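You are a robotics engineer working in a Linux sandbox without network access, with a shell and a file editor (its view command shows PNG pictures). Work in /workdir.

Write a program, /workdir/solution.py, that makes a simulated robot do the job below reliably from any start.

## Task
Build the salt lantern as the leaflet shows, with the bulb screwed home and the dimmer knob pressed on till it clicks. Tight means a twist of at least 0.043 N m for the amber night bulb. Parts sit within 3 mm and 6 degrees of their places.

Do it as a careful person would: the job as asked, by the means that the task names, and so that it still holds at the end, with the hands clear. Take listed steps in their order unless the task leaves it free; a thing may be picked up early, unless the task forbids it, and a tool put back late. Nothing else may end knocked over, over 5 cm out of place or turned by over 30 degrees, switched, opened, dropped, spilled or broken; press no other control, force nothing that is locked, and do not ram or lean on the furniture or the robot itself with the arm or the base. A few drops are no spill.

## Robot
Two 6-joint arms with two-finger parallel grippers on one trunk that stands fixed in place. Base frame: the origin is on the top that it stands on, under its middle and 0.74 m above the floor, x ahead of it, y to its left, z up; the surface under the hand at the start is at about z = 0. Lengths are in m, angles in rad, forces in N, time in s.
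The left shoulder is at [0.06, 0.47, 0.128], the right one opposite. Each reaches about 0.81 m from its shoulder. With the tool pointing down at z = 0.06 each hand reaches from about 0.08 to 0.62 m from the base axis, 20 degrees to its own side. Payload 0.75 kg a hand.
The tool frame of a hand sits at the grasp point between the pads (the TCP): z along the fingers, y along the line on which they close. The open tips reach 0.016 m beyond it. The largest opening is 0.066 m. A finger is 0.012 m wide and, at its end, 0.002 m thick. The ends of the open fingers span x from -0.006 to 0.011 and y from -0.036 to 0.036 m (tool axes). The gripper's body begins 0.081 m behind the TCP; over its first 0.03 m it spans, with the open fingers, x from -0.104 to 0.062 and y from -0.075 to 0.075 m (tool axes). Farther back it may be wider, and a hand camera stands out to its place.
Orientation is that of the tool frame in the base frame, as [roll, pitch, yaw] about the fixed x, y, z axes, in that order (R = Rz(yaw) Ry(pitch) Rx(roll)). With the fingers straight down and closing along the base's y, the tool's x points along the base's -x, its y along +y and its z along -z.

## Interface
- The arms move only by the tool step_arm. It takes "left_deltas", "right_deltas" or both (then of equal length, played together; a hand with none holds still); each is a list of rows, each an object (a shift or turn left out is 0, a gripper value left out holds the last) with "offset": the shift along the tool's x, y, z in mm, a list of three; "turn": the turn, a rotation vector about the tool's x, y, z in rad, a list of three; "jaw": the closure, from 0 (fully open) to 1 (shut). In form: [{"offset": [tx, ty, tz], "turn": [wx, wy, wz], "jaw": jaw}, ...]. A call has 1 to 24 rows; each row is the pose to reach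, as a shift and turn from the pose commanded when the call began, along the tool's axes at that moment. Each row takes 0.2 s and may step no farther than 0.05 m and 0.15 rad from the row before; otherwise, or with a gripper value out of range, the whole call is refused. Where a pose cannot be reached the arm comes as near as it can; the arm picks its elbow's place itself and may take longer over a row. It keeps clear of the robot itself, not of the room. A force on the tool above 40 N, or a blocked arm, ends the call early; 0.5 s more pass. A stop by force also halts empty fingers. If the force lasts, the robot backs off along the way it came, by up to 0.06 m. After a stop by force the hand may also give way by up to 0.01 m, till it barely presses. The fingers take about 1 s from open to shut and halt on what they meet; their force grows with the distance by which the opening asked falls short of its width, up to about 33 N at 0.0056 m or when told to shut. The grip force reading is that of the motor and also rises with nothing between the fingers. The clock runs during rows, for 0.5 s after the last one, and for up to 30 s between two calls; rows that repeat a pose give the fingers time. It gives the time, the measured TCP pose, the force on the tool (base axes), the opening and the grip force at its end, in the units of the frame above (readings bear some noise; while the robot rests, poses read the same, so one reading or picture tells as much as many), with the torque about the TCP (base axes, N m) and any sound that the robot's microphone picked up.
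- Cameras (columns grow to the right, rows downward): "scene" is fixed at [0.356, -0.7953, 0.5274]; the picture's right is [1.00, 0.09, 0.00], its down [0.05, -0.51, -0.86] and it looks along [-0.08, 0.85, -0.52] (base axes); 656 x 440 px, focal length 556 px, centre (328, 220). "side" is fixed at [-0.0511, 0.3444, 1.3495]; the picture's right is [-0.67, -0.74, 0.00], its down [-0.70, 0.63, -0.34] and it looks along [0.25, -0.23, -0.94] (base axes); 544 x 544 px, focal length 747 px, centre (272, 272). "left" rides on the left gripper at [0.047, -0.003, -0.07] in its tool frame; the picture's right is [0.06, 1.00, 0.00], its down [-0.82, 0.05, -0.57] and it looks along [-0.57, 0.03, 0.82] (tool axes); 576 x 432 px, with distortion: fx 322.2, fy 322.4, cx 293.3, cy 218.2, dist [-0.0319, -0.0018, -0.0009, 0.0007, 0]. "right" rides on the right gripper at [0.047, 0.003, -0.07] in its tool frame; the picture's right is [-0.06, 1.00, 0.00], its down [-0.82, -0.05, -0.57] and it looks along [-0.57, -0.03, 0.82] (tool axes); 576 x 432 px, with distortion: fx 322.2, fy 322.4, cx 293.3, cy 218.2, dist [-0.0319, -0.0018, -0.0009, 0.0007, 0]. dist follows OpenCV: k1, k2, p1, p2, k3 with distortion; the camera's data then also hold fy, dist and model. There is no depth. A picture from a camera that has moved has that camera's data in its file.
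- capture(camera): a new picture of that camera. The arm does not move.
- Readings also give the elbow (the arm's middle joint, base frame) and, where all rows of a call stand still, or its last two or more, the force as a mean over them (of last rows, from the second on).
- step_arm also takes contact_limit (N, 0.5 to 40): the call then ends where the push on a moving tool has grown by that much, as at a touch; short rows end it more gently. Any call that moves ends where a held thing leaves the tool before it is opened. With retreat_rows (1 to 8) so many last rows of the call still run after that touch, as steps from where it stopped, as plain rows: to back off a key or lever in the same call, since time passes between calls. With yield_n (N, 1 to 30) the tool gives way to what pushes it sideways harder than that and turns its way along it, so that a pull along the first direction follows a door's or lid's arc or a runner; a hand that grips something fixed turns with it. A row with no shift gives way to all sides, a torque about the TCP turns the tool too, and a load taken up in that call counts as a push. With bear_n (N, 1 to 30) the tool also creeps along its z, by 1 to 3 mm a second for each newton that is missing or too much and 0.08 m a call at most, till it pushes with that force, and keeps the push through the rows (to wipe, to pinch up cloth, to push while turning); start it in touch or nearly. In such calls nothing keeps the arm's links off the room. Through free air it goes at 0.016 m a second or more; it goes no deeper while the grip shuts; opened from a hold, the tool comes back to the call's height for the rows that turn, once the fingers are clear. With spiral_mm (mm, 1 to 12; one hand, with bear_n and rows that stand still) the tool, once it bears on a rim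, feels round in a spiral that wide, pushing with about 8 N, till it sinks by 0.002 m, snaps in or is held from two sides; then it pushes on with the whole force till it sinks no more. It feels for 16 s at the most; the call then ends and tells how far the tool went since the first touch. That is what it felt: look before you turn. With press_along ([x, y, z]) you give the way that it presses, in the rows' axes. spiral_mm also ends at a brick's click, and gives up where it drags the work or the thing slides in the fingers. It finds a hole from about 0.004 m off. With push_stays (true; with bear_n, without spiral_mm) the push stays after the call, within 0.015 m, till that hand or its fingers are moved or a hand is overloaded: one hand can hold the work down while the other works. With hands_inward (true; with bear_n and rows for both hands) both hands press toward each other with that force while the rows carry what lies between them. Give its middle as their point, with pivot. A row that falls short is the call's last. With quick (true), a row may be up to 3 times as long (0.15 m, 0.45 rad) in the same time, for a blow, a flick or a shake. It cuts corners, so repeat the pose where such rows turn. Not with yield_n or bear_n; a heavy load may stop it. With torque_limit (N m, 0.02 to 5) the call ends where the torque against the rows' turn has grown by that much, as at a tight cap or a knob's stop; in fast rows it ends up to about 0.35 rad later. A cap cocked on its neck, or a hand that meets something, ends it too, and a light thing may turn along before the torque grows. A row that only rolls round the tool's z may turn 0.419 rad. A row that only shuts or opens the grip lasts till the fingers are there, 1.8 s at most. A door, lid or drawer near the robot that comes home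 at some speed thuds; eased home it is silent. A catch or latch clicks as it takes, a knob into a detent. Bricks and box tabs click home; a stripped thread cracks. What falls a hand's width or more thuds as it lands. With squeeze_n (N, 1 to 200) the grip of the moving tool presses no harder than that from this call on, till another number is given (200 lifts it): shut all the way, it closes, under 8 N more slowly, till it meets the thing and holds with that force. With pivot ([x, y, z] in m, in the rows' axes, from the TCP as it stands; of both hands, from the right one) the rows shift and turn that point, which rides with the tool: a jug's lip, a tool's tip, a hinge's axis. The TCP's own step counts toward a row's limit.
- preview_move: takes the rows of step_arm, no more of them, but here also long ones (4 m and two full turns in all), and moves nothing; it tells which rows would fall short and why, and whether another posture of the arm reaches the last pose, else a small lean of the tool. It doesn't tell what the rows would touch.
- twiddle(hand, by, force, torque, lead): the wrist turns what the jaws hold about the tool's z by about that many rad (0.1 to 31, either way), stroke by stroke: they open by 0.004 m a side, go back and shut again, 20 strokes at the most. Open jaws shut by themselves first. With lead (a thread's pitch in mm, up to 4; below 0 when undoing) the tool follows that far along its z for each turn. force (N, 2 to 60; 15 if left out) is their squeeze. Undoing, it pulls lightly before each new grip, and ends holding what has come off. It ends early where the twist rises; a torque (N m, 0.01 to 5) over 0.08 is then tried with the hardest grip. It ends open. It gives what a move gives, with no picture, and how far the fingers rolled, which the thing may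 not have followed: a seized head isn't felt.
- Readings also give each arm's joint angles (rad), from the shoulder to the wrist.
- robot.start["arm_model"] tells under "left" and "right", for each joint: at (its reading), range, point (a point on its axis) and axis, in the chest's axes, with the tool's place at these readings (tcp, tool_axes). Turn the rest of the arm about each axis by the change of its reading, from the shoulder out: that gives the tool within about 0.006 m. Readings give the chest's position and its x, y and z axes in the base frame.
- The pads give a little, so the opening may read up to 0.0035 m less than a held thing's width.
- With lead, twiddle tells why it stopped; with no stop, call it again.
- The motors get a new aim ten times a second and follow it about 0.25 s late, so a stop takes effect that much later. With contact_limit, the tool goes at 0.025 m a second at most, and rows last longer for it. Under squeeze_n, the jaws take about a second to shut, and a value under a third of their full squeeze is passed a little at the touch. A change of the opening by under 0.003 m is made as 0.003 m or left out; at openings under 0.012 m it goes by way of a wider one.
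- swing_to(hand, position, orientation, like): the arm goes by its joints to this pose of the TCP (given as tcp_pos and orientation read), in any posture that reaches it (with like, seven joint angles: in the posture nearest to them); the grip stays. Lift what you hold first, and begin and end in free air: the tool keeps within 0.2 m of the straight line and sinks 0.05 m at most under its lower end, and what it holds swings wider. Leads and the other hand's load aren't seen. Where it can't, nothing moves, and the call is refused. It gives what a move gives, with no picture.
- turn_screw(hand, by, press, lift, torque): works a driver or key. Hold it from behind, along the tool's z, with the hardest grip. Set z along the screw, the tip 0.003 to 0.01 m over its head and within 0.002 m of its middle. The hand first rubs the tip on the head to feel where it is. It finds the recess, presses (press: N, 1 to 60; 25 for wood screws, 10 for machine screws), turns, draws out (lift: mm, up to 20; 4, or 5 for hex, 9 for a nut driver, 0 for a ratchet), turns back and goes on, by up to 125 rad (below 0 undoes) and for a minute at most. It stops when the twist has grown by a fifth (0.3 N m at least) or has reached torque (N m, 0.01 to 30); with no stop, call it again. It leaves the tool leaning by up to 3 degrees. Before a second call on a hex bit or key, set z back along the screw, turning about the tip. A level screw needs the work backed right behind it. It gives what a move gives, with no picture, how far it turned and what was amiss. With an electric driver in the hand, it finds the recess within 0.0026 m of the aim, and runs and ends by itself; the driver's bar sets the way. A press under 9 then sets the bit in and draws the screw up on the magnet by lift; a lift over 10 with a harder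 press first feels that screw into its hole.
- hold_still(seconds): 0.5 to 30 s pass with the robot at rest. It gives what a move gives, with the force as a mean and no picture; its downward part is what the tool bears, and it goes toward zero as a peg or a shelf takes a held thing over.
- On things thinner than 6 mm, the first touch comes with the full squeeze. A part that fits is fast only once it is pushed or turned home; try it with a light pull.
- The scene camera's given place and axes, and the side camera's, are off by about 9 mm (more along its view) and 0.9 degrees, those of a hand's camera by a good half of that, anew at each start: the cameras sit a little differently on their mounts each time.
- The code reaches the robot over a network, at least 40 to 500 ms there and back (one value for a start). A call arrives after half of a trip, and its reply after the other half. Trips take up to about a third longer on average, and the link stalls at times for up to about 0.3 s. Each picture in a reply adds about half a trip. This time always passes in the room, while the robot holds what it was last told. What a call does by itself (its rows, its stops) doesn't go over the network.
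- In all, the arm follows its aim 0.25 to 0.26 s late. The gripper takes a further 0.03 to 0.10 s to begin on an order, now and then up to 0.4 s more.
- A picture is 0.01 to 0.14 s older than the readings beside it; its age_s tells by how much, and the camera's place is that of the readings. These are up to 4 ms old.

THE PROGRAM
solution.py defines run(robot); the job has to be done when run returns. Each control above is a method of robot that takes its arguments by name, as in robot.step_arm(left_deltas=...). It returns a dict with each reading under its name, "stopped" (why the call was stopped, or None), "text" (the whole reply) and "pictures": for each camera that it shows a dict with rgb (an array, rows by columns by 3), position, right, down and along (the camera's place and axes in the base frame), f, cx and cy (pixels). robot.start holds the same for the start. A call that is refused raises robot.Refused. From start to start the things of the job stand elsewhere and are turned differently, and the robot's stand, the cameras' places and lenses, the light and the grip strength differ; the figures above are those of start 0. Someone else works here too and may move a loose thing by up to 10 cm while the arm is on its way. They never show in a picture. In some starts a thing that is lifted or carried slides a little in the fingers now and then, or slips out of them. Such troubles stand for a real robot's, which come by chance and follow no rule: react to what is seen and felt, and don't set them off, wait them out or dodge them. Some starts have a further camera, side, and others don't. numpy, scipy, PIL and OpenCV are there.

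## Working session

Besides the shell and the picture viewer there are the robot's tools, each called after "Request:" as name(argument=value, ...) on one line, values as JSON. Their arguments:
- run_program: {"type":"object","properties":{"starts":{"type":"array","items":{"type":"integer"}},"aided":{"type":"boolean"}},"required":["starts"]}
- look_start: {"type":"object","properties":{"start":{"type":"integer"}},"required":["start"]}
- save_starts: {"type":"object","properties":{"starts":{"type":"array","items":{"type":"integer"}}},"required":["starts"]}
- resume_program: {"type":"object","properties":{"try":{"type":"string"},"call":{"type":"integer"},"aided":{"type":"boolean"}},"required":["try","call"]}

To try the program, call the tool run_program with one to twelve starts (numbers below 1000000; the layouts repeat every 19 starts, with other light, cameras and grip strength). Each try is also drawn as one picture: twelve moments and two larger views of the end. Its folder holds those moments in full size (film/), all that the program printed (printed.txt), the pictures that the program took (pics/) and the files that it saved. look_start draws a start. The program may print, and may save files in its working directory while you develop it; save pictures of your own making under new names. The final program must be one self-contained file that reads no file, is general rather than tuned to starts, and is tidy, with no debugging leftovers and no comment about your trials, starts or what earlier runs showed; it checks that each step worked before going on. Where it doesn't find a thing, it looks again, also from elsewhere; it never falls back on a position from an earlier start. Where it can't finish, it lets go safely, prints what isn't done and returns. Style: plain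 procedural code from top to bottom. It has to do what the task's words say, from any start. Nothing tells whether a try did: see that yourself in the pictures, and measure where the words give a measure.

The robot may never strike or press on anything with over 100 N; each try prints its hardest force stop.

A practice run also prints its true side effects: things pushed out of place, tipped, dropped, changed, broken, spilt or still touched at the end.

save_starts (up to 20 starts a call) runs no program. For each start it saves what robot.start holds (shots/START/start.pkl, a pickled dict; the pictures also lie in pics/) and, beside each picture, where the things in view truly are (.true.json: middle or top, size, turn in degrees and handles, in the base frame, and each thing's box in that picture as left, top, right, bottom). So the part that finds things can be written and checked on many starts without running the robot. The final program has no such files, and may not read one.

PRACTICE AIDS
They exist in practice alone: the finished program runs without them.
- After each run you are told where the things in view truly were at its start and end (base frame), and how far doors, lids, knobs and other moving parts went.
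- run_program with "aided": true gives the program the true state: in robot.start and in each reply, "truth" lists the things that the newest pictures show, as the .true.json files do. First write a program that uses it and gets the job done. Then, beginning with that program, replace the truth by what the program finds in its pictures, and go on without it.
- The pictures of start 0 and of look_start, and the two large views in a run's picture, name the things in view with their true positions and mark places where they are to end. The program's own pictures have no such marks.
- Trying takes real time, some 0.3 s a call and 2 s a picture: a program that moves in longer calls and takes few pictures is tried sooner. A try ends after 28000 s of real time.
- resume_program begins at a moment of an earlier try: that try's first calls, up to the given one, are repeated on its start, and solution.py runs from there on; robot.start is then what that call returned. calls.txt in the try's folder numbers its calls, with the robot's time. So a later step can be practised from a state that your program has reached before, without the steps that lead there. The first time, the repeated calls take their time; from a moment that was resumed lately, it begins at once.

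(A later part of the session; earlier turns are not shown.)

```bash
cd /workdir && cat src/j_steps.py src/h_grip.py
```

```text
# ---------------------------------------------------------------- the steps

COUNT = {'knob': 1, 'reflector': 1, 'bulb': 1, 'post': 4, 'tile': 4, 'roof': 1, 'dome': 1}
TIP = np.array([0.0025, 0.0, 0.016])
TIGHT = 0.065
PITCH = 2.8


def open_seats(job, kind):
    return [k for k in range(COUNT[kind]) if (kind, k) not in job['built']]


def world_seats(job, kind, k):
    """A seat's equal poses in the world's axes, and the height from which a part is brought down to it."""
    seats, entry = seats_of(kind, k)
    return world_of(job['scene'], 'plinth') @ seats, entry + 0.012


def find_again(job, name):
    """Searches for a thing that is gone, beginning where it was last seen. It may have been moved, or have fallen."""
    if not is_lost(job, name):
        return True
    if name not in job['scene']:
        return find_fallen(job, name, job['last seen'][name][:3, 3])
    last = world_of(job['scene'], name)[:3, 3]
    return (kind_of(name) not in BOXES and find_things(job, [name], last)) or (name != 'plinth' and find_fallen(job, name, last))


def take_part(job, kind):
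    """Takes up the next part: for the open seat that is hardest to reach, the one that suits it best."""
    if kind == 'bulb' and kind in job['scene']:
        job['scene'][kind]['missing'] = True
    names = [name for name in PARTS if kind_of(name) == kind and name not in job['built'].values()]
    names = [name for name in names if find_again(job, name)]
    demand(names, f'the {kind} is not to be found')
    names = [name for name in names if job['scene'][name].get('fallen')] or names
    plans = [min([(*plan_grip(job, name, *world_seats(job, kind, k)), name, k) for name in names], key=lambda plan: plan[0])
             for k in open_seats(job, kind)]
    cost, hand, hold, name, k = max(plans, key=lambda plan: plan[0])
    if cost > 6:
        cost, hand, hold = min((cost, hand, hold), plan_relay(job, name, *world_seats(job, kind, k)), key=lambda plan: plan[0])
    demand(hand, f'the {kind} lies where the hands cannot take it')
    park(job, OTHER[hand])
    pick_up(job, name, hand, hold)
    job['meant for'] = k
    lift(job, hand, 0.03)
    look(job, hand)
    return name


def seat_for(job, name):
    """The number and pose of an open seat that the held part can be brought to with the present grip, or None."""
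    kind = kind_of(name)
    if kind == 'bulb' and job['scene'][name]['at'][2, 2] > -np.cos(7 * DEG):
        return None
    options = [(*plan_seat(job, name, *world_seats(job, kind, k)), k) for k in open_seats(job, kind)]
    cost, i, k = min(options, key=lambda option: option[0] - 3 * (option[2] == job['meant for']))
    return (k, seats_of(kind, k)[0][i]) if cost < 8 else None


def turn_bulb(job, hand, angle):
    """Turns the bulb between the fingers by this angle at most; tells whether the twist rose."""
    reply = take_in(job, job['robot'].twiddle(hand=hand, by=angle, force=SQUEEZE['bulb'], torque=TIGHT,
                                              lead=PITCH * np.sign(angle)))
    lose_aim(job, hand)
    return 'twist' in str(reply['stopped'])


def off_home(job, name, seat):
    """How far a part that was let go is from its seat: sideways, above, and in lean."""
    off = six_of(inv(seat) @ job['scene'][name]['at'])
    return np.linalg.norm(off[:2]), off[2], np.linalg.norm(off[3:5])


def build_in(job, kind):
    """Brings one part of this kind to its seat. The bulb gets its first turn."""
    scene = job['scene']
    name = load_of(job, 'left') or load_of(job, 'right') or take_part(job, kind)
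    for _ in range(2):
        if not seat_for(job, name):
            hand_over(job, name, *world_seats(job, kind, job['meant for']))
    demand(seat_for(job, name), f'no grip was found that suits the {kind}')
    (k, seat), hand = seat_for(job, name), scene[name]['parent']
    insert(job, name, seat)
    if kind == 'bulb':
        park(job, OTHER[hand])
        turn_bulb(job, hand, 2 * np.pi)
    let_go(job, name, seat @ shift(z=0.005 * (kind == 'bulb')))
    job['built'][kind, k] = name
    look(job, hand, OTHER[hand])
    aside, above, lean = off_home(job, name, seat)
    if scene[name]['missing'] or aside > 0.004 or above > (0.011 if kind == 'bulb' else 0.004) or lean > 6 * DEG:
        unbuild(job, name)
        raise Setback(f'the {kind} is not home')


def come_over(job, name, point, aims, costs, gap):
    """Brings the hand that suits best over a point of a part and looks at it; gives that hand and the best of the aims
    (tool poses from the point)."""
    tools, options = pose(apply(world_of(job['scene'], name), point)) @ aims, []
    for hand in HANDS:
        totals = costs + reach_cost(job, hand, tools, 0.03) + 0.3 * np.abs(joints_to(job, hand, tools) - job[hand]['q']).sum(1)
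        options.append((*cheapest_clear(job, hand, tools, totals, 0.03, fixed_obstacles(job, hand, name), hand_balls(gap)), hand))
    _, i, hand = min(options, key=lambda option: option[0])
    demand(i is not None and park(job, OTHER[hand]), f'the {name} is out of reach')
    set_jaw(job, hand, gap, squeeze_n=200)
    demand(travel(job, hand, joints_to(job, hand, shift(z=0.02 + gap / 2) @ tools[i])), f'there is no way to the {name}')
    try:
        eye_up(job, name, hand)
    except Setback:
        unbuild(job, name)
        raise
    return hand, aims[i]


def press_knob(job):
    """Presses the knob with the shut fingertips, ever harder, till it clicks."""
    tilts = np.repeat([0, -12, 12, -24, 24], len(ROUND)) * DEG
    aims = np.tile(ROUND, (5, 1, 1)) @ pose(axes=DOWN @ spun(tilts, 1)) @ pose(-TIP)
    hand, aim = come_over(job, 'knob', 0.016 * UP, aims, 8 * tilts ** 2, 0.0)
    target = pose(apply(world_of(job['scene'], 'knob'), 0.016 * UP)) @ aim
    slide(job, hand, shift(z=0.004) @ target, 0.004)
    steer(job, hand, target, TIP)
    slide(job, hand, shift(z=-0.002) @ target, 0.0015, free=False)
    for _ in range(8):
        if job['clicked'] or job['reply'][hand + '_force'][2] > 31 or not bear_down(job, hand, 5, TIP):
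            break
    lift(job, hand, 0.03)
    demand(job['clicked'], 'the knob did not click')


def tighten_bulb(job):
    """Screws the bulb down till it is tight, and looks whether it is home. If it jammed before, it is first turned back."""
    scene, seat = job['scene'], seats_of('bulb')[0][0]
    aims = ROUND @ pose(PAD[2] * UP, DOWN)
    rolls = [np.abs(joints_to(job, hand, world_of(scene, 'bulb') @ aims)[:, 5]) for hand in HANDS]
    hand, aim = come_over(job, 'bulb', 0.041 * UP, aims, 0.5 * np.minimum(*rolls), OPENING['bulb'])
    axis = world_of(scene, 'plinth') @ shift(z=scene['bulb']['at'][2, 3] + 0.041)
    target = pose(axis[:3, 3]) @ aim
    slide(job, hand, shift(z=0.01) @ target, 0.005)
    slide(job, hand, target, 0.003)
    steer(job, hand, target, PAD * UP, 0.5 * MM)
    if job['jammed']:
        turn_bulb(job, hand, -3.0)
    risen = turn_bulb(job, hand, 12.0) or turn_bulb(job, hand, 12.0)
    put(job, 'bulb', seat, doubt_of(0.5, 3, 0.5, 0), 'plinth', doubt_of(0.3, 0.3, 0.3, 0))
    draw_back(job, hand, OPENING['bulb'], 0.04)
    go_to_look(job, OTHER[hand], apply(world_of(scene, 'bulb'), np.outer((0.015, 0.04, 0.06), UP)), (0.2, 0.25), np.array([30, 40]) * DEG)
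    eye_up(job, 'bulb', OTHER[hand], hand)
    job['tight'] = risen and off_home(job, 'bulb', seat)[1] < 0.002
    job['jammed'] = risen and not job['tight']
    demand(job['tight'], 'the bulb is not screwed home')


def whats_left(job):
    """The steps that are not done, in the leaflet's order."""
    steps = []
    for kind in COUNT:
        steps += [kind] * len(open_seats(job, kind))
        steps += ['pressing the knob'] * (kind == 'knob' and not job['clicked'])
        steps += ['tightening the bulb'] * (kind == 'bulb' and not job['tight'])
    return steps


def do_step(job, step):
    demand(find_again(job, 'plinth'), 'the plinth is not to be found')
    if step == 'pressing the knob':
        press_knob(job)
    elif step == 'tightening the bulb':
        tighten_bulb(job)
    else:
        build_in(job, step)


def attempt(job, action, *arguments):
    """Tells whether an action went through."""
    try:
        action(job, *arguments)
    except (Setback, job['robot'].Refused) as setback:
        print(f'Setback: {setback}.')
        return False
    return True


def run(robot):
    job = new_job(robot)
    setbacks = 0 if attempt(job, survey) else np.inf
    while whats_left(job) and setbacks < 9:
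        setbacks = 0 if attempt(job, do_step, whats_left(job)[0]) else setbacks + 1
        held = load_of(job, 'left') or load_of(job, 'right')
        if held and (setbacks == 9 or (setbacks % 3 == 0 and kind_of(held) != 'tile')):
            attempt(job, set_aside, held)
    for hand in HANDS:
        attempt(job, park, hand)
    print('Not done: ' + ', '.join(whats_left(job)) + '.' if whats_left(job) else 'The lantern is built.')
# ---------------------------------------------------------------- choosing a grip

PAD = np.array([0.002, 0.0, 0.008])
DOWN = np.diag([-1.0, 1.0, -1.0])
WIDTH = {'knob': 0.026, 'reflector': 0.052, 'bulb': 0.026, 'post': 0.026, 'tile': 0.012, 'roof': 0.0515, 'dome': 0.054}
OPENING = {'knob': 0.046, 'reflector': WIDEST, 'bulb': 0.039, 'post': 0.044, 'tile': 0.030, 'roof': 0.063, 'dome': WIDEST}
WAIST = {'knob': 0.012, 'reflector': 0.0105, 'dome': 0.018, 'bulb': 0.026}
DEPTHS = ((0.0, 0.044), (0.4, 0.030), (1.0, 0.018))
ROUND = flat(0.0, 0.0, 0.0, np.arange(24) * 15 * DEG)


def grip(point, bearing, tilt):
    """The tool's pose, in a part's axes, with the pads at the point. With tilt above 0 the camera is uppermost."""
    return pose(point, spun(bearing, 2) @ DOWN @ spun(tilt * DEG, 1)) @ pose(-PAD)


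def post_grip(high, k, tilt):
    """The pads lie beside the groove that they would else sink into."""
    return grip((-0.005 * (1 - k % 2), 0.005 * (k % 2), high), k * np.pi / 2, tilt)


def grips_of(kind):
    """Pairs of a cost and a grip with which a part can be built in."""
    if kind in ('knob', 'reflector', 'dome'):
        return [((t / 25) ** 2, grip((0, 0, WAIST[kind] + abs(t) * 0.02 * MM), 0, t)) for t in range(-40, 41, 10)]
    if kind == 'bulb':
        return [(cost, pose((0, 0, high + PAD[2]), DOWN)) for cost, high in ((0.0, 0.041), (0.8, 0.045))]
    if kind == 'post':
        return [((t / 30) ** 2 + cost, post_grip(POST_HIGH - down, k, t))
                for cost, down in DEPTHS for k in range(4) for t in range(-50, 51, 10)]
    if kind == 'tile':
        return [((t / 30) ** 2 + cost, grip((0, 0, TILE_HIGH - down), side * np.pi / 2, t))
                for cost, down in DEPTHS for side in (-1, 1) for t in range(-40, 41, 10)]
    return [((t / 20) ** 2, turn(z=k * np.pi / 2) @ grip((0, 0.0473, 0.0095), side, t))
            for k in range(4) for side in (0, np.pi) for t in range(-30, 31, 10)]


def any_grips(kind):
    """Pairs of a cost and a grip with which a part can be taken up however it lies, and be handed over."""
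    tilts = range(-165, 181, 15)
    if kind in LOOSE:
        heights = ((0.0, WAIST[kind]), (0.6, 0.042))[:1 + (kind == 'bulb')]
        return [(cost + 150 * out, grip((0, 0, high), 0, t) @ shift(z=-out))
                for cost, high in heights for out in (0, 0.0035) for t in tilts]
    if kind == 'post':
        return [(abs(z - 0.04) * 15, post_grip(z, k, t)) for z in (0.02, 0.04, 0.065, 0.095) for k in range(4) for t in tilts]
    if kind == 'tile':
        return [(0.0, grip((0, 0, TILE_HIGH / 2), side * np.pi / 2, t) @ shift(z=-out))
                for out in (0.01, 0.03) for side in (-1, 1) for t in tilts]
    return [(cost, over @ hold) for cost, hold in grips_of(kind) for over in (np.eye(4), shift(z=ROOF_HIGH) @ turn(x=np.pi))]


def fits_hand(kind, hold):
    """Whether the part keeps clear of the gripper's body and the camera in this grip."""
    solids = np.array([np.r_[s[:3], np.eye(3).ravel(), s[3:]] for s in SHAPES[kind]['solids']])
    return (depth_to(solids, apply(hold, BODY_BALLS[:, :3])) - BODY_BALLS[:, 3]).min() > 0.007


def reach_cost(job, hand, tools, rise):
    """The strain of tool poses together with that of the same poses raised, and drawn back."""
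    low, high, back = (joints_to(job, hand, poses) for poses in (tools, shift(z=rise) @ tools, tools @ shift(z=-0.06)))
    return (strain_of(low) + 0.5 * strain_of(high) + 0.3 * np.minimum(strain_of(back), 12)
            + np.where(np.abs(low - high).max(-1) > 0.3 + 8 * rise, np.inf, 0))


def cheapest_clear(job, hand, tools, costs, rise, solids, balls, limit=np.inf):
    """Of these tool poses, the cost and index of the best one that the hand can come down to without touching."""
    best = (limit, None)
    for i in np.argsort(costs):
        if costs[i] >= best[0]:
            break
        way = np.array([tools[i], shift(z=0.006) @ tools[i], shift(z=rise / 2) @ tools[i], shift(z=rise) @ tools[i],
                        tools[i] @ shift(z=-0.02), tools[i] @ shift(z=-0.04), tools[i] @ shift(z=-0.06)])
        room = clearances(job, hand, joints_to(job, hand, way), solids, balls)
        total = costs[i] + 4 * max(0, 1 - room[1:].min() / 0.009) ** 2
        if room.min() > 0 and total < best[0]:
            best = (total, i)
    return best


def fixed_obstacles(job, hand, name):
    return obstacles(job, hand, [n for n in job['scene'] if n == name or kind_of(chain(job['scene'], n)[-1]) in HANDS])


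def spins_of(kind):
    return ROUND if kind in LOOSE else ROUND[:1]


def takes_of(job, name, hand, grips):
    """The costs of the grips that fit, the part's equal turns, and the costs of reaching each grip at each turn."""
    kind, at = kind_of(name), world_of(job['scene'], name)
    spins = spins_of(kind)
    base, holds = (np.array(column) for column in zip(*[g for g in grips if fits_hand(kind, g[1])]))
    tools = at @ spins @ holds[:, None]
    slant = np.abs(tools[..., 2, 1])
    costs = reach_cost(job, hand, tools, 0.03) + 3 * slant
    return base, holds, spins, np.where((slant < 0.6) & (tools[..., 2, 2] < -0.3), costs, np.inf)


def plan_grip(job, name, seats, rise):
    """The cost, hand and grip that take a part from where it is to one of the seats (poses in the world's axes).
    The grip is in the part's axes."""
    kind, at = kind_of(name), world_of(job['scene'], name)
    best = (np.inf, None, None)
    for hand in HANDS:
        solids, balls = fixed_obstacles(job, hand, name), hand_balls(OPENING[kind])
        base, holds, spins, take_costs = takes_of(job, name, hand, grips_of(kind))
        put_costs = reach_cost(job, hand, seats @ holds[:, None], rise)
        least = base + take_costs.min(1) + put_costs.min(1)
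        for g in np.argsort(least):
            if least[g] >= best[0]:
                break
            take, i = cheapest_clear(job, hand, at @ spins @ holds[g], take_costs[g], 0.03, solids, balls)
            if i is not None:
                total, j = cheapest_clear(job, hand, seats @ holds[g], base[g] + take + put_costs[g], rise, solids, balls, best[0])
                if j is not None:
                    best = (total, hand, spins[i] @ holds[g])
    return best


def final_grips(job, name, hand, seats, rise):
    """Pairs of a cost and a grip with which this hand can bring a part to one of the seats."""
    kind = kind_of(name)
    solids, balls = fixed_obstacles(job, hand, name), hand_balls(OPENING[kind])
    found = []
    for base, hold in grips_of(kind):
        if fits_hand(kind, hold):
            cost, j = cheapest_clear(job, hand, seats @ hold, base + reach_cost(job, hand, seats @ hold, rise), rise, solids, balls)
            if j is not None:
                found.append((cost, hold))
    return sorted(found, key=lambda pair: pair[0])[:30]


def room_between(kind, first, second):
    """How near two hands come when one takes a part, with the second grip, from the other."""
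    def swept(hold, gap, backs):
        balls = hand_balls(gap)
        return np.vstack([np.c_[apply(hold @ shift(z=-back), balls[:, :3]), balls[:, 3]] for back in backs])

    gaps = []
    for staying, moving in ((first, second), (second, first)):
        a, b = swept(staying, WIDTH[kind], (0,)), swept(moving, OPENING[kind], (0, 0.012, 0.03, 0.06))
        gaps.append((np.linalg.norm(a[:, None, :3] - b[:, :3], axis=2) - a[:, 3:] - b[:, 3]).min())
    return min(gaps)


def plan_handover(job, name, giver, first, grips):
    """The cost, the giver's tool pose and the taker's grip (one of these) for passing a part on in the air."""
    kind, taker = kind_of(name), OTHER[giver]
    options = []
    for cost, hold in grips:
        for spin in spins_of(kind)[::2]:
            room = room_between(kind, first, spin @ hold)
            if room > 0.0005:
                options.append((cost + 6 * max(0, 1 - room / 0.009) ** 2, spin @ hold))
    x, y, z, bearing, lean, roll = grid_of((0.21, 0.28, 0.35), (-0.1, 0.0, 0.1), (0.15, 0.21, 0.28), np.arange(-4, 5) * 20 * DEG,
                                           np.arange(0, 101, 20) * DEG, np.arange(12) * 30 * DEG)
    bearing = bearing + np.arctan2(y - SHOULDER[taker][1], x - SHOULDER[taker][0])
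    tools = pose(np.c_[x, y, z], spun(bearing, 2) @ spun(np.pi - lean, 1) @ spun(roll, 2))
    costs = 8 * z + lean ** 2 + sum(strain_of(joints_to(job, taker, tools @ shift(z=-back))) for back in (0, 0.06))
    tools, costs = tools[np.argsort(costs)[:6000]], np.sort(costs)[:6000]
    solids = fixed_obstacles(job, giver, name)
    best = (np.inf, None, None)
    for cost, hold in sorted(options, key=lambda pair: pair[0])[:5]:
        others = tools @ inv(hold) @ first
        totals = cost + costs + sum(strain_of(joints_to(job, giver, others @ shift(z=-back))) for back in (0, 0.06))
        apart = WRIST_TO_TCP * (others[:, 1, 2] - tools[:, 1, 2]) * np.sign(SHOULDER[taker][1])
        totals[apart < 0.12] = np.inf
        for some in np.array_split(np.argsort(totals)[:600], 12):
            if totals[some[0]] >= best[0]:
                break
            for hand, poses, grasp in ((taker, tools, hold), (giver, others, first)):
                balls = np.vstack([hand_balls(OPENING[kind]), part_balls(kind, inv(grasp))])
                totals[some[clearances(job, hand, joints_to(job, hand, poses[some]), solids, balls) < 0.025]] = np.inf
            i = some[np.argmin(totals[some])]
            if totals[i] < best[0]:
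                best = (totals[i], others[i], hold)
    return best


def plan_passing(job, name, giver, first, seats, rise):
    """Like plan_handover, toward a grip that suits a seat: at once, or else after handing the part back."""
    kind = kind_of(name)
    cost, tool, hold = plan_handover(job, name, giver, first, final_grips(job, name, OTHER[giver], seats, rise))
    if cost < 7:
        return cost, tool, hold
    lasts = (final_grips(job, name, giver, seats, rise) or final_grips(job, name, OTHER[giver], seats, rise))[:6]
    grips = [(7 + base, between) for base, between in any_grips(kind) if fits_hand(kind, between) and any(
        between[:3, 2] @ (spin @ last)[:3, 2] > -0.6 and room_between(kind, between, spin @ last) > 0.005
        for _, last in lasts for spin in spins_of(kind)[::6])]
    return min((cost, tool, hold), plan_handover(job, name, giver, first, grips), key=lambda plan: plan[0])


def plan_relay(job, name, seats, rise):
    """The cost, hand and grip for taking a part up so that the other hand can take it over and bring it to a seat."""
    kind, at = kind_of(name), world_of(job['scene'], name)
    best = (np.inf, None, None)
    for hand in HANDS:
        solids, balls = fixed_obstacles(job, hand, name), hand_balls(OPENING[kind])
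        base, holds, spins, costs = takes_of(job, name, hand, any_grips(kind))
        tools = at @ spins @ holds[:, None]
        costs = costs + base[:, None] + 2 * (1 + tools[..., 2, 2])
        takes = [(np.inf, None, 0)] * 10
        for g in np.argsort(costs.min(1)):
            takes = sorted(takes + [(*cheapest_clear(job, hand, tools[g], costs[g], 0.03, solids, balls, takes[-1][0]), g)],
                           key=lambda take: take[0])[:10]
        for cost, i, g in takes:
            if cost + 2 < best[0]:
                total = cost + plan_passing(job, name, hand, spins[i] @ holds[g], seats, rise)[0]
                if total < best[0]:
                    best = (total, hand, spins[i] @ holds[g])
    return best


def plan_seat(job, name, seats, rise):
    """The cost and index of the seat that suits the grip on a held part best; the index is None if none does."""
    hand = job['scene'][name]['parent']
    tools = shift(z=0.004) @ seats @ inv(job['scene'][name]['at'])
    return cheapest_clear(job, hand, tools, reach_cost(job, hand, tools, rise), rise, fixed_obstacles(job, hand, name),
                          hand_balls(min(WIDEST, job[hand]['gap'] + 0.012)))


def seats_of(kind, k=0):
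    """Where a part belongs, in the plinth's axes, in all its equal turns; and the height over that at which it first
    meets what takes it."""
    quarter = turn(z=k * np.pi / 2)
    roof = POST_HIGH - HOLE_DEEP
    return {'knob': (shift(y=SHAFT_AT) @ ROUND, SHAFT_HIGH),
            'reflector': (ROUND, SOCKET_HIGH),
            'bulb': (shift(z=SOCKET_HIGH - 0.014) @ ROUND, 0.014),
            'post': (quarter @ shift(POST_REACH, -POST_REACH, -HOLE_DEEP) @ ROUND[:1], HOLE_DEEP),
            'tile': (quarter @ shift(0.0562) @ ROUND[::12], roof),
            'roof': (shift(z=roof) @ ROUND[::6], 0.010),
            'dome': (shift(z=roof + ROOF_HIGH - 0.0045) @ ROUND, 0.0045)}[kind]
```

```bash
cd /workdir && cat src/f_see.py src/g_hunt.py
```

```text
# ---------------------------------------------------------------- the hands' cameras

def finger_shape(side):
    """The edges of a finger that its own camera sees; y counts from the pad's face."""
    tip, near, far, inner, outer = MM * np.array([(7.42, 2.21, 16), (7.42, 0, 16), (-2.32, 0, 16), (-26.12, 6.61, -50),
                                                  (14.79, 17.69, -20)]) * (1, side, 1)
    face = unit((1, 0, -1))
    return shape([edge(tip, outer, face, face, 0.1 * MM), edge(near, far, face, face, 0.1 * MM)[6:36:3],
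                  edge(far, inner, face, face, 0.1 * MM)])


def fit_mount(shots, given):
    """Finds the camera's place on the hand from the outlines of the fingers in (view, gap) shots."""
    scene = {'mount': frame(given, doubt_of(3, 5.5, 0.4, 0.4))}
    for k, (_, gap) in enumerate(shots):
        scene[f'eye {k}'] = frame(np.eye(4), parent='mount')
        for side in (-1, 1):
            scene[f'finger {k} {side}'] = {**frame(shift(y=side * gap / 2), form=finger_shape(side)), 'only in': f'eye {k}'}
    views = {f'eye {k}': {**view, 'blind': np.zeros_like(view['blind'])} for k, (view, _) in enumerate(shots)}
    best = (0, given)
    offsets = np.column_stack(grid_of((0, -4, 4), (0, -4, 4), (0, -7, 7))) * MM
    for offset in offsets[np.argsort(np.linalg.norm(offsets, axis=1))]:
        scene['mount']['at'] = given @ pose(offset)
        fit(scene, views, (14, 6, 3))
        support = np.mean([f['support'] for f in scene.values() if f['form'] is not None])
        best = max(best, (support, scene['mount']['at']), key=lambda pair: pair[0])
        if support > 0.85:
            break
    return best


def mask_fingers(view, mount, gap):
    outline = MM * np.array([(-30.4, 7.8, -62), (-2.3, 0, 16), (7.4, 0, 16), (7.4, 2.2, 16), (14.8, 17.7, -20),
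                             (17, 19, -21), (17, 75, -21)]) + (0, gap / 2, 0)
    mask = np.zeros_like(view['blind'])
    for side in (-1, 1):
        pixels = project(view, apply(inv(mount), outline * (1, side, 1)))
        beyond = view['centre'][0] + 900 * side
        pixels = np.vstack([pixels, (beyond, pixels[-1, 1]), (beyond, 900), (pixels[0, 0], 900)])
        cv2.fillPoly(mask, [np.rint(pixels).astype(np.int32)], 1)
    view['blind'] = cv2.dilate(mask, np.ones((9, 9), np.uint8))
    return view


def take_view(job, hand):
    arm, reply = job[hand], listen(job, job['robot'].capture(camera=hand))
    arm['view'] = mask_fingers(make_view(reply['pictures'][hand]), arm['mount'], arm['gap'])
    return arm['view']


# ---------------------------------------------------------------- looking

ALONG_PADS = np.array([1, 0, 1, 0, 1, 0])
SLIP_DOUBT = np.array([1.5 * MM, 0.4 * MM, 1.5 * MM, 0.8 * DEG, 2 * DEG, 0.8 * DEG])


def copy_of(scene):
    return {name: dict(f) for name, f in scene.items()}


def evidence(f):
    """How much speaks for a fitted frame: its edge points that found a step, less some of those that did not."""
    return f['count'] * (f['support'] - 0.35)


def locate_hand(job, hand, view):
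    """Finds the hand's camera among the known things and corrects the fix by it."""
    age_fix(job, hand)
    place_arms(job)
    eye, doubt = hand + ' eye', tool_doubt(job, hand)
    base = copy_of(job['scene'])
    for name, f in base.items():
        if chain(base, name)[-1] in HANDS or not f.get('landmark'):
            f.update(use=0, doubt=np.zeros(6))
    base[hand]['doubt'] = np.maximum(2 * doubt, doubt_of(3, 3, 1, 1))
    span = int(2.5 * view['focal'][0] * (doubt[3:5].max() + doubt[:2].max() / 0.25))
    best = None
    for wide in (False, True):
        guesses = [np.eye(4)]
        if wide or span > 8:
            guesses = camera_guesses(base, eye, view, int(np.clip(span, 18, 48)), np.clip(3 * doubt[5], 1.5 * DEG, 7 * DEG),
                                     0.007 * wide)
        for guess in guesses:
            scene = copy_of(base)
            scene[hand]['at'] = world_of(base, eye) @ guess @ inv(base[eye]['at'])
            fit(scene, {eye: view}, (12, 6, 3) if wide or span > 8 else (7, 3))
            if best is None or evidence(scene[eye]) > evidence(best[eye]):
                best = scene
            if best[eye]['support'] > 0.8:
                break
        if best[eye]['support'] > 0.72 or best[eye]['count'] < 40:
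            break
    if best[eye]['support'] < 0.58 or best[eye]['count'] < 40:
        return False
    sighting = inv(best['board']['at']) @ best[hand]['at'], best[hand]['spread']
    if correct_fix(job, hand, *sighting):
        return True
    if best[eye]['support'] < 0.75 or best[eye]['count'] < 200:
        return False
    job['spread'][FIX_OF[hand], FIX_OF[hand]] += np.diag(0.3 * ARM_DOUBT) ** 2
    return correct_fix(job, hand, *sighting)


def is_held(f):
    return f['parent'] in HANDS and f['form'] is not None


def slid(f, at):
    """The nearest to this pose in the hand that a held thing can reach by sliding and swinging along the pads."""
    return pose(PAD) @ nudge(ALONG_PADS * six_of(pose(-PAD) @ at @ inv(f['gripped']) @ pose(PAD))) @ pose(-PAD) @ f['gripped']


def refit(job, views, reaches=(6, 3)):
    """Fits all things to these pictures. A thing that is in sight but not where it was is marked 'missing'.
    A held thing may have slid along the pads; its 'carried' pose also takes up the error of the hand's own."""
    place_arms(job)
    scene = copy_of(job['scene'])
    for hand in HANDS:
        scene[hand]['doubt'] = tool_doubt(job, hand)
    for name, f in job['scene'].items():
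        if is_held(f):
            pads, on_pads = f['parent'] + ' pads', pose(-PAD) @ f['gripped']
            doubt = SLIP_DOUBT * np.where(ALONG_PADS, 1, 0.25 if kind_of(name) == 'tile' else 1)
            scene[pads] = {**frame(slid(f, f['at']) @ inv(on_pads), doubt, parent=f['parent']), 'at': f['at'] @ inv(on_pads)}
            scene[name].update(parent=pads, at=on_pads, doubt=np.zeros(6))
    fit(scene, views, reaches)
    for name, f in job['scene'].items():
        if f['use'] and f['form'] is not None:
            new = scene[name]
            f.update(count=new['count'], support=new['support'], spread=new['spread'])
            if new['count'] < 12:
                continue
            f['missing'] = new['support'] < 0.45
            if (f['doubt'].any() or is_held(f)) and not f['missing']:
                at = inv(world_of(scene, f['parent'])) @ world_of(scene, name)
                f.update(at=at, guess=at, carried=inv(world_of(job['scene'], f['parent'])) @ world_of(scene, name),
                         doubt=np.minimum(f['doubt'], np.maximum(2 * np.sqrt(np.diag(new['spread'])), f['least'])))


def try_poses(job, views, name, poses, doubt, reaches=(10, 5, 3)):
    """Fits one thing from each of these poses (in the world's axes). Gives the fitted frames, best first."""
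    base = copy_of(job['scene'])
    for other, f in base.items():
        f.update(use=f['use'] * (name in chain(base, other)), doubt=np.zeros(6))
    parent = base[name]['parent'] if name in base else 'board'
    tries = []
    for at in poses:
        scene = {**copy_of(base), name: frame(inv(world_of(base, parent)) @ at, doubt, SHAPES[kind_of(name)], parent)}
        fit(scene, views, reaches)
        tries.append(scene[name])
    return sorted(tries, key=evidence, reverse=True)


def likely_poses(job, views, name, poses, count, slack=5):
    """Of many poses near the first, those at which a thing's edges lie best on the edges of the pictures."""
    scene = {n: {**f, 'use': 0} for n, f in job['scene'].items()}
    scene[name] = frame(poses[0], form=SHAPES[kind_of(name)])
    scores = np.zeros(len(poses))
    for eye, view in views.items():
        back = inv(world_of(scene, eye))
        points, tangents = outline_of(scene[name]['form'], apply(inv(back @ poses[0]), np.zeros(3)))
        clear = ~hidden_by(scene[name]['form']['solids'], points, apply(inv(back @ poses[0]), np.zeros(3)), -0.3 * MM)
        points, tangents = (rows[clear][::clear.sum() // 120 + 1] for rows in (points, tangents))
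        pixels = project(view, apply(back @ poses, points))
        way = project(view, apply(back @ poses, points + 0.1 * MM * tangents)) - pixels
        scores += edge_score(view, pixels, way[..., ::-1] * (1, -1), slack)
    marks = apply(poses, SHAPES[kind_of(name)]['solids'][0, :3] + SHAPES[kind_of(name)]['solids'][0, 3:6] * np.array([[1], [-1]]))
    return poses[best_few(scores, marks.reshape(-1, 6), 0.003, count)]


def follow_slip(job, views, name):
    """Finds a held thing anew if it has slid or swung between the pads."""
    f = job['scene'][name]
    place_arms(job)
    at, doubt = f['at'], doubt_of(2, 2, 1.5, 1.5)
    best = try_poses(job, views, name, [world_of(job['scene'], name)], doubt, (6, 3))[0]
    for enough, swings in ((0.8, (-24, 25, 1.2)), (0.55, (-100, 101, 2))):
        if best['support'] > enough or best['count'] < 12:
            break
        x, z, swing = grid_of(*[np.r_[0, np.arange(*span)] for span in ((-9, 10, 1.5), (-8, 22, 1.5), swings)])
        slips = pose(np.c_[x, 0 * x, z] * MM + PAD, spun(swing * DEG, 1)) @ pose(-PAD)
        poses = likely_poses(job, views, name, job['scene'][f['parent']]['at'] @ slips @ at, 6)
        found = try_poses(job, views, name, poses, doubt, (6, 3))[0]
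        if evidence(found) > evidence(best) + 5 and found['support'] > 0.55:
            best, f['at'] = found, slid(f, found['at'])


def look(job, *hands):
    views = {hand + ' eye': take_view(job, hand) for hand in hands}
    for hand in hands:
        job[hand]['located'] = locate_hand(job, hand, views[hand + ' eye'])
    trusted = {hand + ' eye': views[hand + ' eye'] for hand in hands if job[hand]['located'] or hand == hands[0]}
    for name, f in job['scene'].items():
        if is_held(f):
            follow_slip(job, trusted, name)
    refit(job, trusted)
    return views


def put(job, name, at, doubt, parent='board', least=None, landmark=False):
    """Enters a thing in the scene. Its doubt never sinks under the least, since it may shift between pictures."""
    job['scene'][name] = {**frame(at, doubt, SHAPES[kind_of(name)], parent), 'landmark': landmark, 'missing': False,
                          'least': np.zeros(6) + (doubt if least is None else least), 'count': 0, 'support': 0.0,
                          'carried': at, 'gripped': at}


def share_seen(job, hand, camera, spots):
    """The share of the spots that this hand's camera would see from that pose."""
    view, scene = job[hand]['view'], job['scene']
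    seen = apply(inv(camera), spots)
    keep = in_sight(view, project(view, seen), 15) & (seen[:, 2] > 0.03)
    for name, f in scene.items():
        if f['form'] is not None and keep.any() and kind_of(chain(scene, name)[-1]) != hand:
            back = inv(world_of(scene, name))
            keep[keep] = ~hidden_by(f['form']['solids'], apply(back, spots[keep]), apply(back, camera[:3, 3]), -MM)
    return keep.mean()


def go_to_look(job, hand, spots, distances, heights, bearings=None, avoid=()):
    """Takes the hand to where its camera sees most of the spots. Distances, heights (angles above the level) and
    bearings (of the line of sight) are listed best first; avoid lists camera places that were tried before."""
    spots = np.atleast_2d(spots)
    arm = job[hand]
    around = np.arange(-9, 9) * 20 * DEG
    far, high, bearing, roll = grid_of(distances, heights, around if bearings is None else bearings, around)
    cost = sum(0.25 * np.argmax(values[:, None] == np.array(listed), 1) for values, listed in ((far, distances), (high, heights)))
    axes = spun(bearing, 2) @ spun(np.pi / 2 + high, 1) @ spun(roll, 2)
    cameras = pose(spots.mean(0) - far[:, None] * axes[:, :, 2], axes @ spun(-0.27, 0))
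    q = joints_to(job, hand, cameras @ inv(arm['mount']))
    cost = cost + strain_of(q) + 0.12 * np.abs(q - arm['q']).sum(1)
    for place in avoid:
        cost += 3 * (np.linalg.norm(cameras[:, :3, 3] - place, axis=1) < 0.5 * far)
    solids, balls = obstacles(job, hand), np.vstack([hand_balls(arm['gap']), load_balls(job, hand)])
    good = []
    for i in np.argsort(cost)[:500]:
        if not np.isfinite(cost[i]) or (len(good) > 2 and cost[i] > sorted(good)[1][0]):
            break
        if clearances(job, hand, q[i], solids, balls)[0] > 0.02:
            good.append((cost[i] + 5 * (1 - share_seen(job, hand, cameras[i], spots)), i))
    return any(travel(job, hand, q[i]) for _, i in sorted(good)[:3])


# ---------------------------------------------------------------- finding the board and the plinth

def top_marks(form, highest=1.0, most=150):
    rows = form['edges']
    rows = rows[(rows[:, 8] > 0.9) & (rows[:, 2] <= highest)]
    return rows[::len(rows) // most + 1]


def stock_board(job, at):
    job['fix'][48:] = at[0, 3], at[1, 3], yaw_of(at)
    put(job, 'board', at, 0.0, None, landmark=True)
    for k, place in enumerate(POSTS_AT):
        put(job, f'post {k}', shift(*place, MAT_TOP), doubt_of(1, 0, 0.15, 1.5), least=doubt_of(0.3, 0, 0.1, 0.5), landmark=True)
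    for k, place in enumerate(TILES_AT):
        put(job, f'tile {k}', shift(*place, MAT_TOP), doubt_of(1, 0, 0.15, 0.7), least=doubt_of(0.3, 0, 0.1, 0.3), landmark=True)
    put(job, 'roof', shift(*ROOF_AT), doubt_of(1.5, 0, 0, 1), least=doubt_of(0.5, 0, 0, 0.3), landmark=True)


def find_board(job, hand, view):
    eye, tries = hand + ' eye', []
    camera = world_of(job['scene'], eye)
    for at in search(view, camera, top_marks(SHAPES['board'], most=400), 0.0, np.arange(-12, 13, 2) * DEG,
                     (0.2, 0.48, -0.22, 0.28), 6, 5):
        trial = {**job, 'scene': copy_of(job['scene']), 'fix': job['fix'].copy()}
        del trial['scene']['unknown']
        stock_board(trial, at)
        scene = trial['scene']
        scene[hand]['doubt'] = doubt_of(15, 15, 4, 4)
        uses = {name: f['use'] for name, f in scene.items()}
        for reaches, low_only in (((14, 8), True), ((12, 6, 3), False)):
            for name, f in scene.items():
                f['use'] = uses[name] * (name == 'board' or not low_only)
            fit(scene, {eye: view}, reaches)
        tries.append(scene)
        if scene[eye]['support'] > 0.75 and scene[eye]['count'] > 300:
            break
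    scene = max(tries, key=lambda s: evidence(s[eye]))
    if scene[eye]['support'] < 0.6 or scene[eye]['count'] < 200:
        return False
    del job['scene']['unknown']
    stock_board(job, scene['board']['at'])
    correct_fix(job, hand, inv(scene['board']['at']) @ scene[hand]['at'], scene[hand]['spread'])
    place_arms(job)
    return True


def find_plinth(job, hand, view):
    poses = search(view, world_of(job['scene'], hand + ' eye'), top_marks(SHAPES['plinth'], 0.01), MAT_TOP + PLINTH_HIGH,
                   np.arange(0, 360, 3) * DEG, (0.12, 0.52, -0.25, 0.32), 6)
    views, doubt = {hand + ' eye': view}, doubt_of(6, 0, 0, 4)
    at = job['scene']['board']['at'] @ try_poses(job, views, 'plinth', poses, doubt)[0]['at']
    best, second = try_poses(job, views, 'plinth', [at @ turn(z=k * np.pi / 2) for k in range(4)], doubt, (4, 3))[:2]
    if best['support'] < 0.65 or best['count'] < 110 or evidence(best) < evidence(second) + 15:
        return False
    put(job, 'plinth', best['at'], doubt_of(1.2, 0, 0, 0.6), landmark=True)
    return True


def new_job(robot):
    job = {'robot': robot, 'dice': np.random.default_rng(0), 'fix': np.zeros(51), 'last seen': {}, 'built': {},
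           'watched from': {}, 'looked from': [], 'meant for': 0, 'clicked': False, 'tight': False, 'jammed': False,
           'spread': np.diag(np.r_[ARM_DOUBT, ARM_DOUBT, 0.1, 0.1, 0.2] ** 2),
           'scene': {'room': frame(np.eye(4), form=room_shape(), use=0),
                     'unknown': frame(np.eye(4), use=0, form=shape(solids=[block(0.3, 0, 0.6, 1.0, 0, 0.14),
                                                                           block(0.72, 0, 0.4, 0.9, 0, 0.27)]))}}
    for hand in HANDS:
        view = make_view(robot.start['pictures'][hand])
        mount = inv(read_tool(robot.start, hand)) @ view['given']
        job[hand] = {'located': False, 'given mount': mount, 'mount': mount, 'view': view}
    take_in(job, robot.start)
    for hand in HANDS:
        job[hand]['seen at'] = job[hand]['q']
        lose_aim(job, hand)
    return job


def park(job, hand):
    side = np.sign(SHOULDER[hand][1])
    goal = joints_of(hand, pose((0.27, 0.42 * side, 0.27), spun(170 * DEG, 1)))
    return np.abs(goal - job[hand]['q']).max() < 0.1 or travel(job, hand, goal)


def on_board(job, *points):
    return apply(job['scene']['board']['at'], np.array(points, float))


def calibrate_camera(job, hand):
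    arm, shots = job[hand], []
    for gap in (0.024, WIDEST):
        set_jaw(job, hand, gap)
        shots.append((take_view(job, hand), arm['gap']))
    support, arm['mount'] = fit_mount(shots, arm['given mount'])
    mask_fingers(arm['view'], arm['mount'], arm['gap'])
    place_arms(job)
    return support > 0.75
# ---------------------------------------------------------------- finding a part that has fallen
# A shot is a camera's pose with its view. A fallen part may lie in any attitude, so several shots are used at once.

BOXES = {'post': (0.013, 0.013, POST_HIGH / 2), 'tile': (0.006, 0.045, TILE_HIGH / 2), 'roof': (0.073, 0.073, ROOF_HIGH / 2)}


def still_life(job, shots):
    """A copy of the job without the arms and the lost parts, with the shots as cameras; and their views."""
    scene = {name: dict(f) for name, f in job['scene'].items()
             if kind_of(chain(job['scene'], name)[-1]) not in HANDS and not (name in PARTS and is_lost(job, name))}
    scene.update({f'shot {k}': frame(camera) for k, (camera, _) in enumerate(shots)})
    return {**job, 'scene': scene}, {f'shot {k}': view for k, (_, view) in enumerate(shots)}


def unexplained(scene, eye, view):
    """The view with the edges of the known things, and all of the leaflet, blotted out."""
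    blind, back = view['blind'].copy(), inv(world_of(scene, eye))
    for name, (points, pixels, normals) in visible_edges(scene, eye, view).items():
        along = normals[:, ::-1] * (1, -1) * 0.0025 * view['focal'][0] / apply(back @ world_of(scene, name), points)[:, 2:]
        cv2.polylines(blind, np.int32(np.rint(np.stack([pixels - along, pixels + along], 1))), False, 1, 4)
    sheet = apply(back @ world_of(scene, 'leaflet'), SHAPES['leaflet']['edges'][:, :3])
    if (sheet[:, 2] > 0.03).any():
        cv2.fillConvexPoly(blind, cv2.convexHull(np.int32(project(view, sheet[sheet[:, 2] > 0.03]))), 1)
    return {**{key: value for key, value in view.items() if isinstance(key, str)}, 'blind': blind}


def long_edges(view, count):
    """The ends, in pixels, of the longest straight edges that are not blotted out."""
    planes = cv2.split(np.uint8(np.clip(view['image'], 0, 255)))
    lines = [cv2.createLineSegmentDetector().detect(plane)[0] for plane in (planes[0], planes[2])]
    ends = np.vstack([np.zeros((1, 2, 2))] + [found.reshape(-1, 2, 2) for found in lines if found is not None])
    pixels = ends[:, :1] + np.linspace(0, 1, 12)[:, None] * (ends[:, 1:] - ends[:, :1])
    way = np.broadcast_to(ends[:, 1:] - ends[:, :1], pixels.shape)
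    scores = np.linalg.norm(way[:, 0], axis=1) * edge_score(view, pixels, way[..., ::-1] * (1, -1), 3)
    return ends[best_few(scores, ends.mean(1), 4, count)]


def clearness(shot, points, tangents, slack):
    """How clear an edge each of these points (world's axes) lies on."""
    camera, view = shot
    pixels = project(view, apply(inv(camera), points))
    way = project(view, apply(inv(camera), points + 0.1 * MM * tangents)) - pixels
    return edge_score(view, pixels[..., None, :], way[..., None, ::-1] * (1, -1), slack)


def edges_in_space(shots):
    """The two ends of straight edges that the shots agree on."""
    heights = np.column_stack(grid_of(*[np.arange(0.002, 0.16, 0.003)] * 2))[..., None]
    for shot in shots:
        for pixels in long_edges(shot[1], 10):
            ends = on_level(shot[1], shot[0], pixels, heights)
            way = ends[:, 1:] - ends[:, :1]
            points = ends[:, :1] + np.linspace(0, 1, 10)[:, None] * way
            scores = sum(clearness(other, points, unit(way), 3).mean(1) for other in shots if other is not shot)
            scores[np.linalg.norm(way[:, 0], axis=1) > 0.16] = -np.inf
            yield from ends[best_few(scores - heights.sum(1)[:, 0], heights[..., 0], 0.008, 2)]


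def box_guesses(kind, shots):
    """Poses of a post, a tile or the roof that have one of its long edges on an edge of the shots, with their scores."""
    half = np.array(BOXES[kind])
    rows = prism(rectangle(0, 0, 2 * half[0], 2 * half[1]), 0, 2 * half[2], 10 * MM)
    tips = [pose(half * (1, 1, 2) - half[axis] * np.eye(3)[axis], np.roll(np.eye(3), 2 - axis, 1))
            for axis in range(3) if half[axis] > 0.04]
    for ends in edges_in_space(shots):
        along, length = unit(ends[1] - ends[0]), np.linalg.norm(ends[1] - ends[0])
        across = unit(np.cross(along, (0.11, 0.23, 0.97)))
        play = np.clip(half.max() - length / 2, 0, 0.04) + 0.004
        step, roll, flip = grid_of(np.arange(-play, play, 0.003), np.arange(60) * 6 * DEG, (0, np.pi))
        lines = (pose(ends.mean(0), np.column_stack([across, np.cross(along, across), along]))
                 @ flat(0.0, 0.0, step, roll) @ pose(axes=spun(flip, 0)))
        poses = np.vstack([lines @ inv(tip) for tip in tips])
        poses = poses[apply(poses, rows[:, :3])[..., 2].min(1) > -0.004]
        points, axes = apply(poses, rows[:, :3]), np.swapaxes(poses[:, :3, :3], 1, 2)
        scores = np.zeros(len(poses))
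        for shot in shots:
            sight = unit(shot[0][:3, 3] - points)
            facing = np.maximum((sight * (rows[:, 6:9] @ axes)).sum(2), (sight * (rows[:, 9:12] @ axes)).sum(2)) > 0.04
            scores += (facing * clearness(shot, points, rows[:, 3:6] @ axes, 3)).sum(1)
        yield from ((scores[i], poses[i]) for i in np.argsort(-scores)[:1])


def box_poses(still, views, kind):
    """The likeliest poses of a post, a tile or the roof, in all the turns that leave its bulk the same."""
    scene, middle = still['scene'], shift(z=BOXES[kind][2])
    shots = [(world_of(scene, eye), unexplained(scene, eye, view)) for eye, view in views.items()]
    solids = obstacles(still, None)
    guesses = [guess for guess in box_guesses(kind, shots) if depth_to(solids, (guess[1] @ middle)[None, :3, 3])[0] > 0]
    if not guesses:
        return []
    scores, poses = (np.array(column) for column in zip(*guesses))
    turns = [middle @ turn(x=flip) @ turn(z=k * np.pi / 2) @ inv(middle)
             for flip in (0, np.pi)[:1 + (kind != 'tile')] for k in range(4 if kind == 'post' else 1)]
    places = np.c_[(poses @ middle)[:, :3, 3], 0.04 * np.abs(poses[:, :3, 0 if kind == 'tile' else 2])]
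    return [poses[i] @ other for i in best_few(scores, places, 0.004, 5) for other in turns]


def round_poses(still, views, kind):
    """The likeliest poses of a round part, in each attitude that it can rest in."""
    poses = []
    for eye, view in views.items():
        camera = world_of(still['scene'], eye)
        for rest in RESTS[kind]:
            points, tangents = outline_of(SHAPES[kind], apply(inv(rest), 0.35 * UP))
            marks = np.c_[apply(rest, points)[:, :2], np.full(len(points), apply(rest, points)[:, 2].mean()), tangents @ rest[:3, :3].T]
            yaws = [0.0] if abs(rest[2, 2]) > 0.99 else np.arange(0, 360, 10) * DEG
            for place in search(view, camera, marks[::2], 0.004, yaws, TABLE, 10, cell=1.5 * MM):
                for level in (0.004, RACK_TOP, MAT_TOP + PLINTH_HIGH):
                    at = pose((camera[:3, 3] - place[:3, 3]) * (level - 0.004) / camera[2, 3]) @ place @ rest
                    hues = [hue_share(other, world_of(still['scene'], name), kind, at) for name, other in views.items()]
                    poses.append((np.sum(hues) * (np.sort(hues)[-2] > 0.4), at))
    return [at for hue, at in sorted(poses, key=lambda pair: -pair[0])[:24] if hue]


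def hunt(job, name, shots):
    """Enters a lost part if the shots show it."""
    kind = kind_of(name)
    still, views = still_life(job, shots)
    poses = (box_poses if kind in BOXES else round_poses)(still, views, kind)
    solids = obstacles(still, None)
    for f in try_poses(still, views, name, poses, doubt_of(4, 4, 6, 6 * (kind in BOXES)), (8, 4, 3)):
        core = apply(still['scene']['board']['at'] @ f['at'], SHAPES[kind]['solids'][:1, :3])
        if f['support'] > 0.62 and f['count'] > 60 and depth_to(solids, core)[0] > 0:
            put(job, name, f['at'], doubt_of(1.5, 1.5, 1.5, 1.5 * (kind in BOXES)))
            job['scene'][name]['fallen'] = True
            return True
    return False


def find_fallen(job, name, last):
    """Looks for a lost part from three sides at a time: first round the point where it was last, then farther off."""
    for x, y in ((0, 0), (0, 0), (-0.12, 0), (0, 0.16), (0, -0.16), (0.1, 0)):
        spots = patch(-0.1, 0.1, -0.1, 0.1, 0.02) + (last[0] + x, last[1] + y, 0)
        hand = 'right' if spots[:, 1].mean() < 0.05 else 'left'
        park(job, OTHER[hand])
        shots = []
        for heights in ((80, 70, 60), (60, 50, 70), (55, 65, 45)):
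            if go_to_look(job, hand, spots, (0.32, 0.28, 0.37), np.array(heights) * DEG, avoid=job['looked from']):
                view = look(job, hand)[hand + ' eye']
                shots.append((world_of(job['scene'], hand + ' eye'), view))
                job['looked from'] = job['looked from'][-3:] + [shots[-1][0][:3, 3]]
        if not is_lost(job, name) or (len(shots) > 1 and hunt(job, name, shots)):
            return True
    return False
```

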